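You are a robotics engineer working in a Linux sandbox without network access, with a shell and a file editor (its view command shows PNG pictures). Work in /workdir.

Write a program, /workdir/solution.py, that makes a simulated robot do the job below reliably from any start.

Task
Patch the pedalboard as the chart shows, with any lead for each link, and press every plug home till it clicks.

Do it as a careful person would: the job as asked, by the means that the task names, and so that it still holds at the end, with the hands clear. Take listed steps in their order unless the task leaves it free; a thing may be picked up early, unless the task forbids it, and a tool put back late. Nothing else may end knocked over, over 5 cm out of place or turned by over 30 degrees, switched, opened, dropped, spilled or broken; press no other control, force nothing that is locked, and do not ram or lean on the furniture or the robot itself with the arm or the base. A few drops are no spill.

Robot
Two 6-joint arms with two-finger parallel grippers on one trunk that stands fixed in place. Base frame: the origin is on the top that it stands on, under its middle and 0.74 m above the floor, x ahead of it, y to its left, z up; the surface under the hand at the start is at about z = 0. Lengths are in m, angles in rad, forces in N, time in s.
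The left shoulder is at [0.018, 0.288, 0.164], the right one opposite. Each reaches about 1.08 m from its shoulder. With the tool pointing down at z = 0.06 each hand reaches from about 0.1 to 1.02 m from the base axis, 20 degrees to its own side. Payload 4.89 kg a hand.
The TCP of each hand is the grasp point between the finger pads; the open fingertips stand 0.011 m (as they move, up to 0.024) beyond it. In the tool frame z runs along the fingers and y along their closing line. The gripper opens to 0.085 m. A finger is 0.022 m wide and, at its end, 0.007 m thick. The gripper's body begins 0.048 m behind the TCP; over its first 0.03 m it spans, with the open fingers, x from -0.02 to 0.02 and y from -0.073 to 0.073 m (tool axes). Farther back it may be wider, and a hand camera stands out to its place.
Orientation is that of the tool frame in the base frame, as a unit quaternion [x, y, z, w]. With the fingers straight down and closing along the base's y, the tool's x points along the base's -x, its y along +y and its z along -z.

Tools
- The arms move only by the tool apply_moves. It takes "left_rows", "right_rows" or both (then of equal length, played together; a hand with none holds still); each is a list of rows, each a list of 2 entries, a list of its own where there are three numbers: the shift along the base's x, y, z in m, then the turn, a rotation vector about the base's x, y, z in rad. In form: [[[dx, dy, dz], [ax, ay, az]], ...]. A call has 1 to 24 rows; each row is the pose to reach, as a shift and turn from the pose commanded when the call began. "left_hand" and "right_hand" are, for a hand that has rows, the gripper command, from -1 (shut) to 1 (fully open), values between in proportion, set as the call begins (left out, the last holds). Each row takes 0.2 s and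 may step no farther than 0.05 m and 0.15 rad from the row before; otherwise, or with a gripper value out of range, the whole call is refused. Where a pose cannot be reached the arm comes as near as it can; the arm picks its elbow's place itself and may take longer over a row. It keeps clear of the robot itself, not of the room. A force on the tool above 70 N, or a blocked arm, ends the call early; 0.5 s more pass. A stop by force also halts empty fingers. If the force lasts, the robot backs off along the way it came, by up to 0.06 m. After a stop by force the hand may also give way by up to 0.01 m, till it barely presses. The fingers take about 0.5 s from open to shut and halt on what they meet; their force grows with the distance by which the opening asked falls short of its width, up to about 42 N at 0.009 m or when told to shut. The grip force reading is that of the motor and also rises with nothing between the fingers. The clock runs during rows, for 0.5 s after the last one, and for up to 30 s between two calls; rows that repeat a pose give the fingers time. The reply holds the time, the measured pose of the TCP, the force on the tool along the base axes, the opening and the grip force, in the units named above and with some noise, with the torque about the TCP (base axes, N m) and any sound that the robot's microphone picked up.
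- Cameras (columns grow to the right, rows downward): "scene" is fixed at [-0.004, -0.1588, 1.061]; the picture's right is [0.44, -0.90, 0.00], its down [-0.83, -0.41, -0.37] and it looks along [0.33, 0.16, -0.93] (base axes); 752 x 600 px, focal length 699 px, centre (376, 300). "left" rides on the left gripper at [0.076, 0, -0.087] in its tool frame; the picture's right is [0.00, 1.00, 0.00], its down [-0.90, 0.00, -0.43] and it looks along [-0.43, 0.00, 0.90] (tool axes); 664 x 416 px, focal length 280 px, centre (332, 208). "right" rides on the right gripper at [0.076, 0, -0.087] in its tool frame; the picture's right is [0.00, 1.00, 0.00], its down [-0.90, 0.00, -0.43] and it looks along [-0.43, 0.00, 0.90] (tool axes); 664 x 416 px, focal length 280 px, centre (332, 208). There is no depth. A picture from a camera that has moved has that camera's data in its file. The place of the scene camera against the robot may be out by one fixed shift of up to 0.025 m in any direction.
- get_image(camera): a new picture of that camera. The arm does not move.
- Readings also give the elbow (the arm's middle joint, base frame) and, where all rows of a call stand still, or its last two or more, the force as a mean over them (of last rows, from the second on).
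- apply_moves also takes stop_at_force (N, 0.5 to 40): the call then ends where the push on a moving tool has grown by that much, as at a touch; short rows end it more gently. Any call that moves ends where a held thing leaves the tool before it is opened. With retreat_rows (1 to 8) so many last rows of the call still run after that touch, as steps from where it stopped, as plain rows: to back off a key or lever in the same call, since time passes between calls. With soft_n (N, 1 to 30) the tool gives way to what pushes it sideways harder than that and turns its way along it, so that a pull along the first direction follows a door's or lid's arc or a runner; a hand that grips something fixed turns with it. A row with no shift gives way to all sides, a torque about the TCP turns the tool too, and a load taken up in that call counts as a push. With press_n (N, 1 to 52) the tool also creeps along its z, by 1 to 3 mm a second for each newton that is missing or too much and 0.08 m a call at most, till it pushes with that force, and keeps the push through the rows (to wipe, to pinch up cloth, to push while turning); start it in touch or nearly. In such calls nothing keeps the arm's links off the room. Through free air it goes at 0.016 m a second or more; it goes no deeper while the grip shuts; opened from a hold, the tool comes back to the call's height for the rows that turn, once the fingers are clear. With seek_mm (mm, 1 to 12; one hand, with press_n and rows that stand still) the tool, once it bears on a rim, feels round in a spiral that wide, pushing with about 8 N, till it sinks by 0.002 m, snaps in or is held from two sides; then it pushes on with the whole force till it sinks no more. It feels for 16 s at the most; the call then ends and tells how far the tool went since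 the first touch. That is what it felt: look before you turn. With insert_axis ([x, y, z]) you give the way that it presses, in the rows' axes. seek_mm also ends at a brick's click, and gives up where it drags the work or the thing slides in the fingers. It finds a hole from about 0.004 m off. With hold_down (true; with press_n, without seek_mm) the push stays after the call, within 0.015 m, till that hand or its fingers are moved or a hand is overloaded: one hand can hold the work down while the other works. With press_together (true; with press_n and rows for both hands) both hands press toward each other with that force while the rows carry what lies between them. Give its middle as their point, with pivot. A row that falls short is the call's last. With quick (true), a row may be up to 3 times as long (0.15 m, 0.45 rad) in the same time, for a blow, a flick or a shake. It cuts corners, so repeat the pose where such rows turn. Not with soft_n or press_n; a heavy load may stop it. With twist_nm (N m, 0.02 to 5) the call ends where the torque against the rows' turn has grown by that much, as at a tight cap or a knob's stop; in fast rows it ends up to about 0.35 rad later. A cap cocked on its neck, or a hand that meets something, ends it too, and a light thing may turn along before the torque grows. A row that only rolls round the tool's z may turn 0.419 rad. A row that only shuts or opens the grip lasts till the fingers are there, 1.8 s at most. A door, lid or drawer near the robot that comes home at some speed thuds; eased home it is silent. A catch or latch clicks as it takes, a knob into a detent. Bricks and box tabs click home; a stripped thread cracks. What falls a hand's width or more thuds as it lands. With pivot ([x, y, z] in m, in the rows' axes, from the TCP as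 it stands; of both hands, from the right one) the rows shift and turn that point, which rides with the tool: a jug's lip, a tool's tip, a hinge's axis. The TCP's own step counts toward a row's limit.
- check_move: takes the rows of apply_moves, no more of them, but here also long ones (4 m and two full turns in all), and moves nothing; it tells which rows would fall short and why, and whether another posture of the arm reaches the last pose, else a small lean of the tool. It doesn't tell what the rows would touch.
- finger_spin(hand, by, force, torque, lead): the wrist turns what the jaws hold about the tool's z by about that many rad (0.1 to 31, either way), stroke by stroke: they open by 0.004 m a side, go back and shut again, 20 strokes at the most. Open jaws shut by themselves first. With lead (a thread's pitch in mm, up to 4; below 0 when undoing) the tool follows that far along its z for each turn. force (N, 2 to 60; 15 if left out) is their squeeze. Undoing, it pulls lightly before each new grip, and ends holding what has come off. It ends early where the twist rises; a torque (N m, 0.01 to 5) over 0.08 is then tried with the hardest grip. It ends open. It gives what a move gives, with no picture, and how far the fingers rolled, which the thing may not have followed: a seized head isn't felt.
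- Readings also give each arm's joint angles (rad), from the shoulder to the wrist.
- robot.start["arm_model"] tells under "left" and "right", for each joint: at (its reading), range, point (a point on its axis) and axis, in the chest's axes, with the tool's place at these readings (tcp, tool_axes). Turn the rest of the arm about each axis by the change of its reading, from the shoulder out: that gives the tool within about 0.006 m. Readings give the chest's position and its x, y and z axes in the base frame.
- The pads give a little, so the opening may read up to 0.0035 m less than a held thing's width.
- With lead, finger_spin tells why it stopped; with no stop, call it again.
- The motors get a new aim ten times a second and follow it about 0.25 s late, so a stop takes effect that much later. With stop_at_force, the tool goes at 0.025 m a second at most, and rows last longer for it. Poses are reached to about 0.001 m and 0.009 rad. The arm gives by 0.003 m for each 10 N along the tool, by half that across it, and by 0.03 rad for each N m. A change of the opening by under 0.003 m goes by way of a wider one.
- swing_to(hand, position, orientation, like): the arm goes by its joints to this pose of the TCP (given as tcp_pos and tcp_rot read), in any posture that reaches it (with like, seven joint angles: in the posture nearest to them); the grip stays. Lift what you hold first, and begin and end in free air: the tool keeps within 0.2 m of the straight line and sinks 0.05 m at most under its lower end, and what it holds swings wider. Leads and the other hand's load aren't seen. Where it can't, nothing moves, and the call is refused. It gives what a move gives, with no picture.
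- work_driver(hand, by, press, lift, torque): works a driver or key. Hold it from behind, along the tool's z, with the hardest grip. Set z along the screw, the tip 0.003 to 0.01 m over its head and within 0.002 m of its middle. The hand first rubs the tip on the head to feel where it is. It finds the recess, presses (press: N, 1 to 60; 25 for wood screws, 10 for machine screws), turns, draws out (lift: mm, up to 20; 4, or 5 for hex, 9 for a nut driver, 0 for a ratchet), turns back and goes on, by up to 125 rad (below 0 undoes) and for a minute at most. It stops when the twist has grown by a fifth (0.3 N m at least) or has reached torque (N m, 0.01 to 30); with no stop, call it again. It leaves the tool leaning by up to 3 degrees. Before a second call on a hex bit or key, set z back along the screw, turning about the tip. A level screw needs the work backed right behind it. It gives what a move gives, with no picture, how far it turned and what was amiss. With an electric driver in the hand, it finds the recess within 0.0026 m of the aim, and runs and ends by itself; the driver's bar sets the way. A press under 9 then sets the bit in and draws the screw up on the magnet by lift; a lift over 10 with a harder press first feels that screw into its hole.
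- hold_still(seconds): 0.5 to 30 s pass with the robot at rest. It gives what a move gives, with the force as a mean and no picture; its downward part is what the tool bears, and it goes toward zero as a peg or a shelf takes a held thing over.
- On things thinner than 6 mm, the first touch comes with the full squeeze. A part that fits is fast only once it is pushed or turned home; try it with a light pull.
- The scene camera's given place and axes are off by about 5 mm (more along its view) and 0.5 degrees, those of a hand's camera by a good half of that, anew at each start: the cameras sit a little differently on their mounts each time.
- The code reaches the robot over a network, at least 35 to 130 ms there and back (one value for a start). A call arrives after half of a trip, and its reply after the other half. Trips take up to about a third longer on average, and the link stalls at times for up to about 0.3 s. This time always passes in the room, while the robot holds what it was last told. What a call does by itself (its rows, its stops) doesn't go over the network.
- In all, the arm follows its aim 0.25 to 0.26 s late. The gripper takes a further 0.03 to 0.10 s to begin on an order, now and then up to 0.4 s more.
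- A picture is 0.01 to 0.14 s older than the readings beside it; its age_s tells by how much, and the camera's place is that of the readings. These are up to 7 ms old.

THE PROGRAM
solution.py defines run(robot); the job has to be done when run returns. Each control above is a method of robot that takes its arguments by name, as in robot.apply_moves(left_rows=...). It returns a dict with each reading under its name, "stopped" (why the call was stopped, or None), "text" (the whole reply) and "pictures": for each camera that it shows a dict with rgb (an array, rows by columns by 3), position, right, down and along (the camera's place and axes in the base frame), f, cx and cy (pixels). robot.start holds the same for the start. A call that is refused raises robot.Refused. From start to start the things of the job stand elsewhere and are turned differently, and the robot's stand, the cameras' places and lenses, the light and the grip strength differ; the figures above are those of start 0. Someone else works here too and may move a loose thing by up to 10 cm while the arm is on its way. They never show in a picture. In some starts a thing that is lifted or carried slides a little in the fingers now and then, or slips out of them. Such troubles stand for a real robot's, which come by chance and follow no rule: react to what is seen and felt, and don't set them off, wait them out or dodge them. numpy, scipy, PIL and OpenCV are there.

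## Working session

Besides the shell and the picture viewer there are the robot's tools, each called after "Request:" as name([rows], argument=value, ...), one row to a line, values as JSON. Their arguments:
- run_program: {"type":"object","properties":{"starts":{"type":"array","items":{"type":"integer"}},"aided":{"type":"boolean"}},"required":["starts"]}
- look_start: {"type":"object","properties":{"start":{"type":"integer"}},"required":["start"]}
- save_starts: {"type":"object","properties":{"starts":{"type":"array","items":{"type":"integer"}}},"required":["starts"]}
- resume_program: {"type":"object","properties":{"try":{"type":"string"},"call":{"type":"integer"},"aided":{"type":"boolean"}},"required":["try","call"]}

Start 0 reads:
time: 0.0
left_tcp_pos: [0.5468, 0.1256, 0.3397]
left_tcp_rot: [-0.001, 1.0, 0.0, 0.0]
left_ft_force: [-0.3, 0.2, -0.2]
left_ft_torque: [0.0, -0.01, -0.02]
left_finger_gap: 0.0853
left_gripper_force: 0.0
left_joint angles: [0.305, 0.143, 0.0, 1.435, 1.578, 1.571, 0.307]
left_elbow: [0.1158, 0.3939, 0.587]
right_tcp_pos: [0.47, -0.3056, 0.3385]
right_tcp_rot: [0.0, 1.0, 0.001, 0.0]
right_ft_force: [0.6, 0.1, -0.4]
right_ft_torque: [0.01, 0.0, 0.0]
right_finger_gap: 0.085
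right_gripper_force: 0.2
right_joint angles: [-0.049, -0.209, 0.0, 1.778, 1.569, 1.569, -0.049]
right_elbow: [-0.0255, -0.4078, 0.5825]
chest position: [0.0001, -0.0001, 0.1638]
chest axes: [[1.0, 0.0004, 0.0], [-0.0004, 1.0, 0.0], [0.0, 0.0, 1.0]]
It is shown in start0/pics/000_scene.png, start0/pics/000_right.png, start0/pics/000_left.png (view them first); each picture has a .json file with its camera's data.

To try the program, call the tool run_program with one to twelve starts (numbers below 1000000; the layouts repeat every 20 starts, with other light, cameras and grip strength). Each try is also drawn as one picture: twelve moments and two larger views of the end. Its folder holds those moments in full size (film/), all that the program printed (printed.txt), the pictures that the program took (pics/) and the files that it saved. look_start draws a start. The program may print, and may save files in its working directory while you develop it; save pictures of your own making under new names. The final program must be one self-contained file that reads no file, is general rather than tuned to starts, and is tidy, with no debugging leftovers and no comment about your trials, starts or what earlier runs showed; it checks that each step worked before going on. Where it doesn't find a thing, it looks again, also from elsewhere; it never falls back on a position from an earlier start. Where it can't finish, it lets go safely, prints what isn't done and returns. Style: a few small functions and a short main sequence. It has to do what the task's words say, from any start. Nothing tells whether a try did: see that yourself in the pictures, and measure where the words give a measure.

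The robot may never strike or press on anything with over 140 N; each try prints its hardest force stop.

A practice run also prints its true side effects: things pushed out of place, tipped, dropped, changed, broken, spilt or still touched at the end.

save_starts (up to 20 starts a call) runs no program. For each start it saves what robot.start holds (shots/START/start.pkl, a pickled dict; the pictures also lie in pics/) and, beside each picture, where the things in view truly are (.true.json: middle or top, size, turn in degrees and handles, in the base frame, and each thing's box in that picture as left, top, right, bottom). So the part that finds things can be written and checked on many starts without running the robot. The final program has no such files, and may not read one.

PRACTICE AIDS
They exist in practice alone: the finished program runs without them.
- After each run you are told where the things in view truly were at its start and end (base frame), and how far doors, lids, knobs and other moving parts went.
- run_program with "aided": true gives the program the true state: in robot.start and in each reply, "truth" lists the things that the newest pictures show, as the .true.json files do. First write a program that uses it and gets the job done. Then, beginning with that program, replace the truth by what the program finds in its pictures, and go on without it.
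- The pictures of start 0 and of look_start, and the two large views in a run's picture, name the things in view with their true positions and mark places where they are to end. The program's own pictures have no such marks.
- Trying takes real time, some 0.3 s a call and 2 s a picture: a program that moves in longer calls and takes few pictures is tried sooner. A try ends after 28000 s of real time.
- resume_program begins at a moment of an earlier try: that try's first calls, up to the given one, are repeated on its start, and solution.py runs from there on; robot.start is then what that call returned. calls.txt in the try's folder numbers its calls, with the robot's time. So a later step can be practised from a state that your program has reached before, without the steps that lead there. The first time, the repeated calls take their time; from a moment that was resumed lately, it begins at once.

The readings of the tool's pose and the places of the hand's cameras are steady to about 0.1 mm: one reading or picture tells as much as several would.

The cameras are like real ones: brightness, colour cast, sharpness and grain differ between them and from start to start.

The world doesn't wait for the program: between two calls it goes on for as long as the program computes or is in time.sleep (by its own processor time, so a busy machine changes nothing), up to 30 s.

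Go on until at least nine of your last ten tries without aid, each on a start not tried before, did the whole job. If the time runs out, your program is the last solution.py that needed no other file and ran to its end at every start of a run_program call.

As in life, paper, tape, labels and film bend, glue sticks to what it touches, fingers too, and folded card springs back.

```bash
cd /workdir; ls -laR . | head -50; cat start0/pics/*.json; nproc; free -g; python -V; pip list 2>/dev/null
```

```text
.:
total 16
drwxr-xr-x  4 agent agent 4096 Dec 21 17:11 .
drwxr-xr-x 22 root  root  4096 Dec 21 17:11 ..
drwxr-xr-x  2 agent agent 4096 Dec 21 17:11 pics
drwxr-xr-x  3 agent agent 4096 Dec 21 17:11 start0

./pics:
total 8
drwxr-xr-x 2 agent agent 4096 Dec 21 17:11 .
drwxr-xr-x 4 agent agent 4096 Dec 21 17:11 ..

./start0:
total 12
drwxr-xr-x 3 agent agent 4096 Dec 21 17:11 .
drwxr-xr-x 4 agent agent 4096 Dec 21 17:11 ..
drwxr-xr-x 2 agent agent 4096 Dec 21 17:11 pics

./start0/pics:
total 1268
drwxr-xr-x 2 agent agent   4096 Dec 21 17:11 .
drwxr-xr-x 3 agent agent   4096 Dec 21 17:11 ..
-rw-r--r-- 1 agent agent    196 Jan  1  1970 000_left.json
-rw-r--r-- 1 agent agent 314841 Jan  1  1970 000_left.png
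-rw-r--r-- 1 agent agent    195 Jan  1  1970 000_right.json
-rw-r--r-- 1 agent agent 303580 Jan  1  1970 000_right.png
-rw-r--r-- 1 agent agent    197 Jan  1  1970 000_scene.json
-rw-r--r-- 1 agent agent 653258 Jan  1  1970 000_scene.png
{"position": [0.4707, 0.126, 0.4257], "right": [-0.0007, 1.0, -0.0016], "down": [0.9029, 0.0013, 0.4299], "along": [0.4299, -0.0012, -0.9029], "f": 280.0, "cx": 332.0, "cy": 208.0, "age_s": 0.026}{"position": [0.3945, -0.3061, 0.425], "right": [-0.0005, 1.0, 0.0001], "down": [0.9026, 0.0004, 0.4304], "along": [0.4304, 0.0002, -0.9026], "f": 280.0, "cx": 332.0, "cy": 208.0, "age_s": 0.026}{"position": [-0.004, -0.1588, 1.061], "right": [0.4416, -0.8972, 0.0], "down": [-0.8347, -0.4108, -0.3667], "along": [0.329, 0.1619, -0.9304], "f": 698.7, "cx": 376.0, "cy": 300.0, "age_s": 0.043}2
               total        used        free      shared  buff/cache   available
Mem:               3           0           3           0           0           3
Swap:              0           0           0
Python 3.13.15
```

View /workdir/start0/pics/000_scene.png

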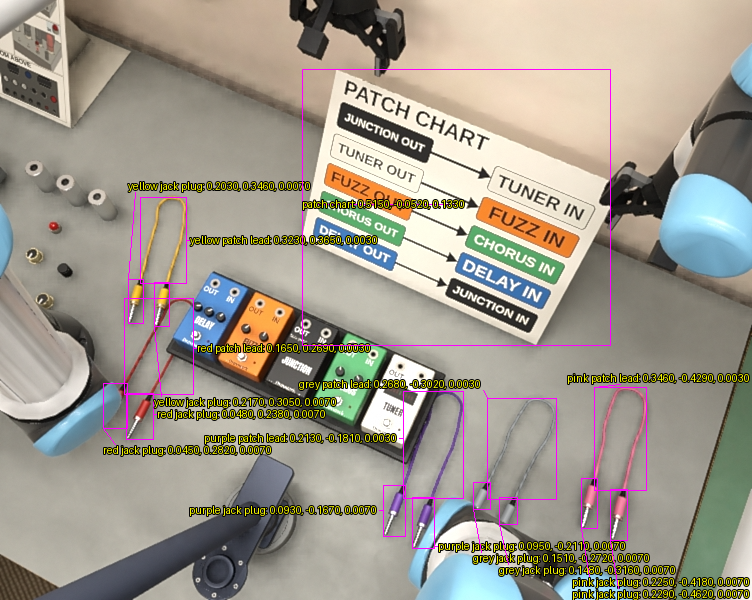

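View /workdir/start0/pics/000_right.png

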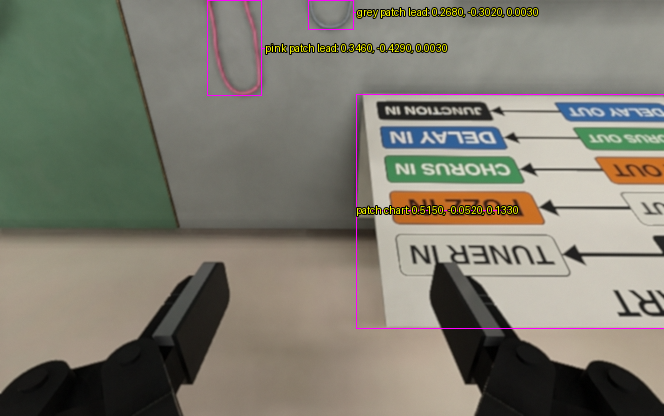

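View /workdir/start0/pics/000_left.png

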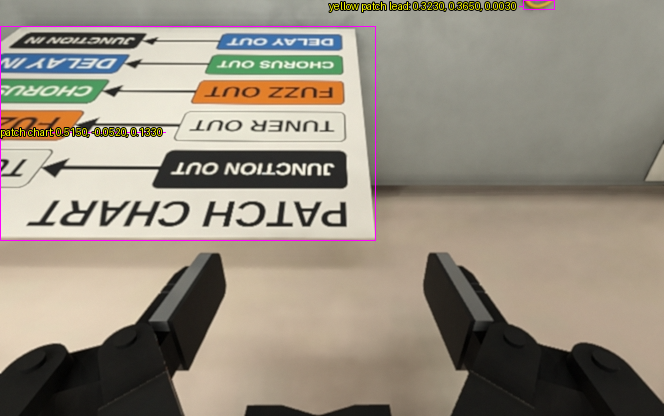

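Request:
save_starts(starts=[0,1,2,3,4,5,6,7,8,9,10,11,12,13,14,15,16,17,18,19])

```text
shots/0: start.pkl, pics/000_scene.true.json, pics/000_right.true.json, pics/000_left.true.json
shots/1: start.pkl, pics/000_scene.true.json, pics/000_right.true.json, pics/000_left.true.json
shots/2: start.pkl, pics/000_scene.true.json, pics/000_right.true.json, pics/000_left.true.json
shots/3: start.pkl, pics/000_scene.true.json, pics/000_right.true.json, pics/000_left.true.json
shots/4: start.pkl, pics/000_scene.true.json, pics/000_right.true.json, pics/000_left.true.json
shots/5: start.pkl, pics/000_scene.true.json, pics/000_right.true.json, pics/000_left.true.json
shots/6: start.pkl, pics/000_scene.true.json, pics/000_right.true.json, pics/000_left.true.json
shots/7: start.pkl, pics/000_scene.true.json, pics/000_right.true.json, pics/000_left.true.json
shots/8: start.pkl, pics/000_scene.true.json, pics/000_right.true.json, pics/000_left.true.json
shots/9: start.pkl, pics/000_scene.true.json, pics/000_right.true.json, pics/000_left.true.json
shots/10: start.pkl, pics/000_scene.true.json, pics/000_right.true.json, pics/000_left.true.json
shots/11: start.pkl, pics/000_scene.true.json, pics/000_right.true.json, pics/000_left.true.json
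shots/12: start.pkl, pics/000_scene.true.json, pics/000_right.true.json, pics/000_left.true.json
shots/13: start.pkl, pics/000_scene.true.json, pics/000_right.true.json, pics/000_left.true.json
shots/14: start.pkl, pics/000_scene.true.json, pics/000_right.true.json, pics/000_left.true.json
shots/15: start.pkl, pics/000_scene.true.json, pics/000_right.true.json, pics/000_left.true.json
shots/16: start.pkl, pics/000_scene.true.json, pics/000_right.true.json, pics/000_left.true.json
shots/17: start.pkl, pics/000_scene.true.json, pics/000_right.true.json, pics/000_left.true.json
shots/18: start.pkl, pics/000_scene.true.json, pics/000_right.true.json, pics/000_left.true.json
shots/19: start.pkl, pics/000_scene.true.json, pics/000_right.true.json, pics/000_left.true.json
```

```bash
cd /workdir; ls -R shots/0; cat shots/0/pics/000_scene.true.json; python -c "
import pickle,numpy,scipy,cv2,PIL
print(numpy.__version__,scipy.__version__,cv2.__version__,PIL.__version__)
d=pickle.load(open('shots/0/start.pkl','rb'))
for k,v in d.items():
    if k!='pictures': print(k,repr(v))
print(d['pictures'].keys(), d['pictures']['scene'].keys())
"
```

```text
shots/0:
pics
start.pkl

shots/0/pics:
000_left.json
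000_left.png
000_left.true.json
000_right.json
000_right.png
000_right.true.json
000_scene.json
000_scene.png
000_scene.true.json
{"time_s": 0.0, "things": [{"name": "red patch lead", "centre": [0.165, 0.269, 0.003], "corners": [[0.08, 0.285, 0.007], [0.083, 0.241, 0.007], [0.232, 0.253, 0.002], [0.232, 0.291, 0.002]], "top_z": 0.007, "box": [124, 298, 193, 394]}, {"name": "red jack plug", "centre": [0.045, 0.282, 0.007], "size": [0.014, 0.014, 0.074], "yaw": -86.0, "tilt": 90, "foot_top_z": [0.0, 0.014], "box": [103, 383, 127, 428]}, {"name": "red jack plug", "centre": [0.048, 0.238, 0.007], "size": [0.014, 0.014, 0.074], "yaw": -86.0, "tilt": 90, "foot_top_z": [0.0, 0.014], "box": [126, 393, 153, 439]}, {"name": "yellow patch lead", "centre": [0.323, 0.365, 0.003], "corners": [[0.236, 0.358, 0.007], [0.251, 0.316, 0.007], [0.394, 0.376, 0.002], [0.384, 0.405, 0.002]], "top_z": 0.007, "box": [140, 197, 186, 283]}, {"name": "yellow jack plug", "centre": [0.203, 0.346, 0.007], "size": [0.014, 0.014, 0.074], "yaw": -71.0, "tilt": 90, "foot_top_z": [0.0, 0.014], "box": [128, 279, 143, 323]}, {"name": "yellow jack plug", "centre": [0.217, 0.305, 0.007], "size": [0.014, 0.014, 0.074], "yaw": -71.0, "tilt": 90, "foot_top_z": [0.0, 0.015], "box": [154, 282, 169, 326]}, {"name": "purple patch lead", "centre": [0.213, -0.181, 0.003], "corners": [[0.128, -0.165, 0.007], [0.13, -0.209, 0.007], [0.284, -0.189, 0.002], [0.282, -0.159, 0.002]], "top_z": 0.007, "box": [403, 391, 463, 498]}, {"name": "purple jack plug", "centre": [0.093, -0.167, 0.007], "size": [0.014, 0.014, 0.074], "yaw": -86.0, "tilt": 90, "foot_top_z": [0.0, 0.014], "box": [383, 485, 405, 536]}, {"name": "purple jack plug", "centre": [0.095, -0.211, 0.007], "size": [0.014, 0.014, 0.074], "yaw": -86.0, "tilt": 90, "foot_top_z":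 [0.0, 0.014], "box": [412, 497, 434, 548]}, {"name": "grey patch lead", "centre": [0.268, -0.302, 0.003], "corners": [[0.183, -0.318, 0.007], [0.331, -0.326, 0.002], [0.333, -0.287, 0.002], [0.186, -0.274, 0.007]], "top_z": 0.007, "box": [487, 398, 556, 499]}, {"name": "grey jack plug", "centre": [0.151, -0.272, 0.007], "size": [0.014, 0.014, 0.074], "yaw": -94.0, "tilt": 90, "foot_top_z": [0.0, 0.014], "box": [473, 482, 490, 509]}, {"name": "grey jack plug", "centre": [0.148, -0.316, 0.007], "size": [0.014, 0.014, 0.074], "yaw": -94.0, "tilt": 90, "foot_top_z": [0.0, 0.014], "box": [499, 497, 517, 524]}, {"name": "pink patch lead", "centre": [0.346, -0.429, 0.003], "corners": [[0.26, -0.415, 0.007], [0.264, -0.458, 0.007], [0.412, -0.443, 0.002], [0.408, -0.404, 0.002]], "top_z": 0.007, "box": [594, 387, 646, 490]}, {"name": "pink jack plug", "centre": [0.225, -0.418, 0.007], "size": [0.014, 0.014, 0.074], "yaw": -85.0, "tilt": 90, "foot_top_z": [0.0, 0.014], "box": [581, 478, 597, 528]}, {"name": "pink jack plug", "centre": [0.229, -0.462, 0.007], "size": [0.014, 0.014, 0.074], "yaw": -85.0, "tilt": 90, "foot_top_z": [0.0, 0.014], "box": [610, 489, 627, 540]}, {"name": "patch chart", "centre": [0.515, -0.052, 0.133], "size": [0.42, 0.193, 0.265], "yaw": -90.0, "tilt": 0, "foot_top_z": [0.0, 0.265], "box": [302, 69, 610, 345]}]}2.3.5 1.16.1 4.12.0 12.3.0
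stopped None
text 'time: 0.0\nleft_tcp_pos: [0.5468, 0.1256, 0.3397]\nleft_tcp_rot: [-0.001, 1.0, 0.0, 0.0]\nleft_ft_force: [-0.3, 0.2, -0.2]\nleft_ft_torque: [0.0, -0.01, -0.02]\nleft_finger_gap: 0.0853\nleft_gripper_force: 0.0\nleft_joint angles: [0.305, 0.143, 0.0, 1.435, 1.578, 1.571, 0.307]\nleft_elbow: [0.1158, 0.3939, 0.587]\nright_tcp_pos: [0.47, -0.3056, 0.3385]\nright_tcp_rot: [0.0, 1.0, 0.001, 0.0]\nright_ft_force: [0.6, 0.1, -0.4]\nright_ft_torque: [0.01, 0.0, 0.0]\nright_finger_gap: 0.085\nright_gripper_force: 0.2\nright_joint angles: [-0.049, -0.209, 0.0, 1.778, 1.569, 1.569, -0.049]\nright_elbow: [-0.0255, -0.4078, 0.5825]\nchest position: [0.0001, -0.0001, 0.1638]\nchest axes: [[1.0, 0.0004, 0.0], [-0.0004, 1.0, 0.0], [0.0, 0.0, 1.0]]'
time 0.0
left_tcp_pos [0.5468, 0.1256, 0.3397]
left_tcp_rot [-0.001, 1.0, 0.0, 0.0]
left_ft_force [-0.3, 0.2, -0.2]
left_ft_torque [0.0, -0.01, -0.02]
left_finger_gap 0.0853
left_gripper_force 0.0
left_joint angles [0.305, 0.143, 0.0, 1.435, 1.578, 1.571, 0.307]
left_elbow [0.1158, 0.3939, 0.587]
right_tcp_pos [0.47, -0.3056, 0.3385]
right_tcp_rot [0.0, 1.0, 0.001, 0.0]
right_ft_force [0.6, 0.1, -0.4]
right_ft_torque [0.01, 0.0, 0.0]
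right_finger_gap 0.085
right_gripper_force 0.2
right_joint angles [-0.049, -0.209, 0.0, 1.778, 1.569, 1.569, -0.049]
right_elbow [-0.0255, -0.4078, 0.5825]
chest position [0.0001, -0.0001, 0.1638]
chest axes [[1.0, 0.0004, 0.0], [-0.0004, 1.0, 0.0], [0.0, 0.0, 1.0]]
arm_model {'left': {'at': [0.30613, 0.14382, 0.0, 1.43449, 1.57865, 1.57062, 0.30665], 'range': [[-2.96706, 2.96706], [-1.65806, 1.95477], [0.0, 0.0], [0.03491, 2.86234], [-1.15192, 4.76475], [-2.96706, 2.96706], [-3.05433, 3.05433]], 'point': [[0.06, 0.42, 0.0], [0.0184, 0.2884, 0.0], [0.0184, 0.2884, 0.0], [0.116, 0.395, 0.4206], [0.4897, 0.2768, 0.4177], [0.4514, 0.1557, 0.4177], [0.5468, 0.1256, 0.3177]], 'axis': [[0.0, 0.0, -1.0], [0.3014, 0.9535, 0.0], [0.0, 0.0, 0.0], [0.3014, 0.9535, 0.0], [-0.3014, -0.9535, 0.0], [0.9535, -0.3014, 0.0003], [-0.0002, 0.0003, 1.0]], 'slides': [False, False, False, False, False, False, False], 'tcp': [0.5469, 0.1255, 0.1757], 'tool_axes': [[-1.0, -0.0006, -0.0002], [-0.0006, 1.0, -0.0003], [0.0002, -0.0003, -1.0]]}, 'right': {'at': [-0.04904, -0.20874, 0.0, 1.77779, 1.56957, 1.56975, -0.04904], 'range': [[-2.96706, 2.96706], [-1.65806, 1.95477], [0.0, 0.0], [0.03491, 2.86234], [-1.15192, 4.76475], [-2.96706, 2.96706], [-3.05433, 3.05433]], 'point': [[0.06, -0.42, 0.0], [0.0668, -0.2822, 0.0], [0.0668, -0.2822, 0.0], [-0.0277, -0.4087, 0.4158], [0.3639, -0.4279, 0.4165], [0.3701, -0.301, 0.4165], [0.47, -0.3058, 0.3166]], 'axis': [[0.0, 0.0, 1.0], [0.049, 0.9988, 0.0], [0.0, 0.0, 0.0], [0.049, 0.9988, 0.0], [-0.049, -0.9988, 0.0], [-0.9988, 0.049, -0.0005], [0.0006, 0.0011, -1.0]], 'slides': [False, False, False, False, False, False, False], 'tcp': [0.4701, -0.3057, 0.1745], 'tool_axes': [[-1.0, -0.0001, -0.0006], [-0.0001, 1.0, 0.0011], [0.0006, 0.0011, -1.0]]}}
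dict_keys(['scene', 'right', 'left']) dict_keys(['position', 'right', 'down', 'along', 'f', 'cx', 'cy', 'age_s', 'rgb'])
```

```bash
cd /workdir; mkdir -p dev; python -c "
from PIL import Image
for k in range(5):
    im=Image.new('RGB',(752*2,1200))
    for j in range(4):
        im.paste(Image.open(f'shots/{k*4+j}/pics/000_scene.png'),(752*(j%2),600*(j//2)))
    im.save(f'dev/sheet{k}.png')
"
```

```text
(no output)
```

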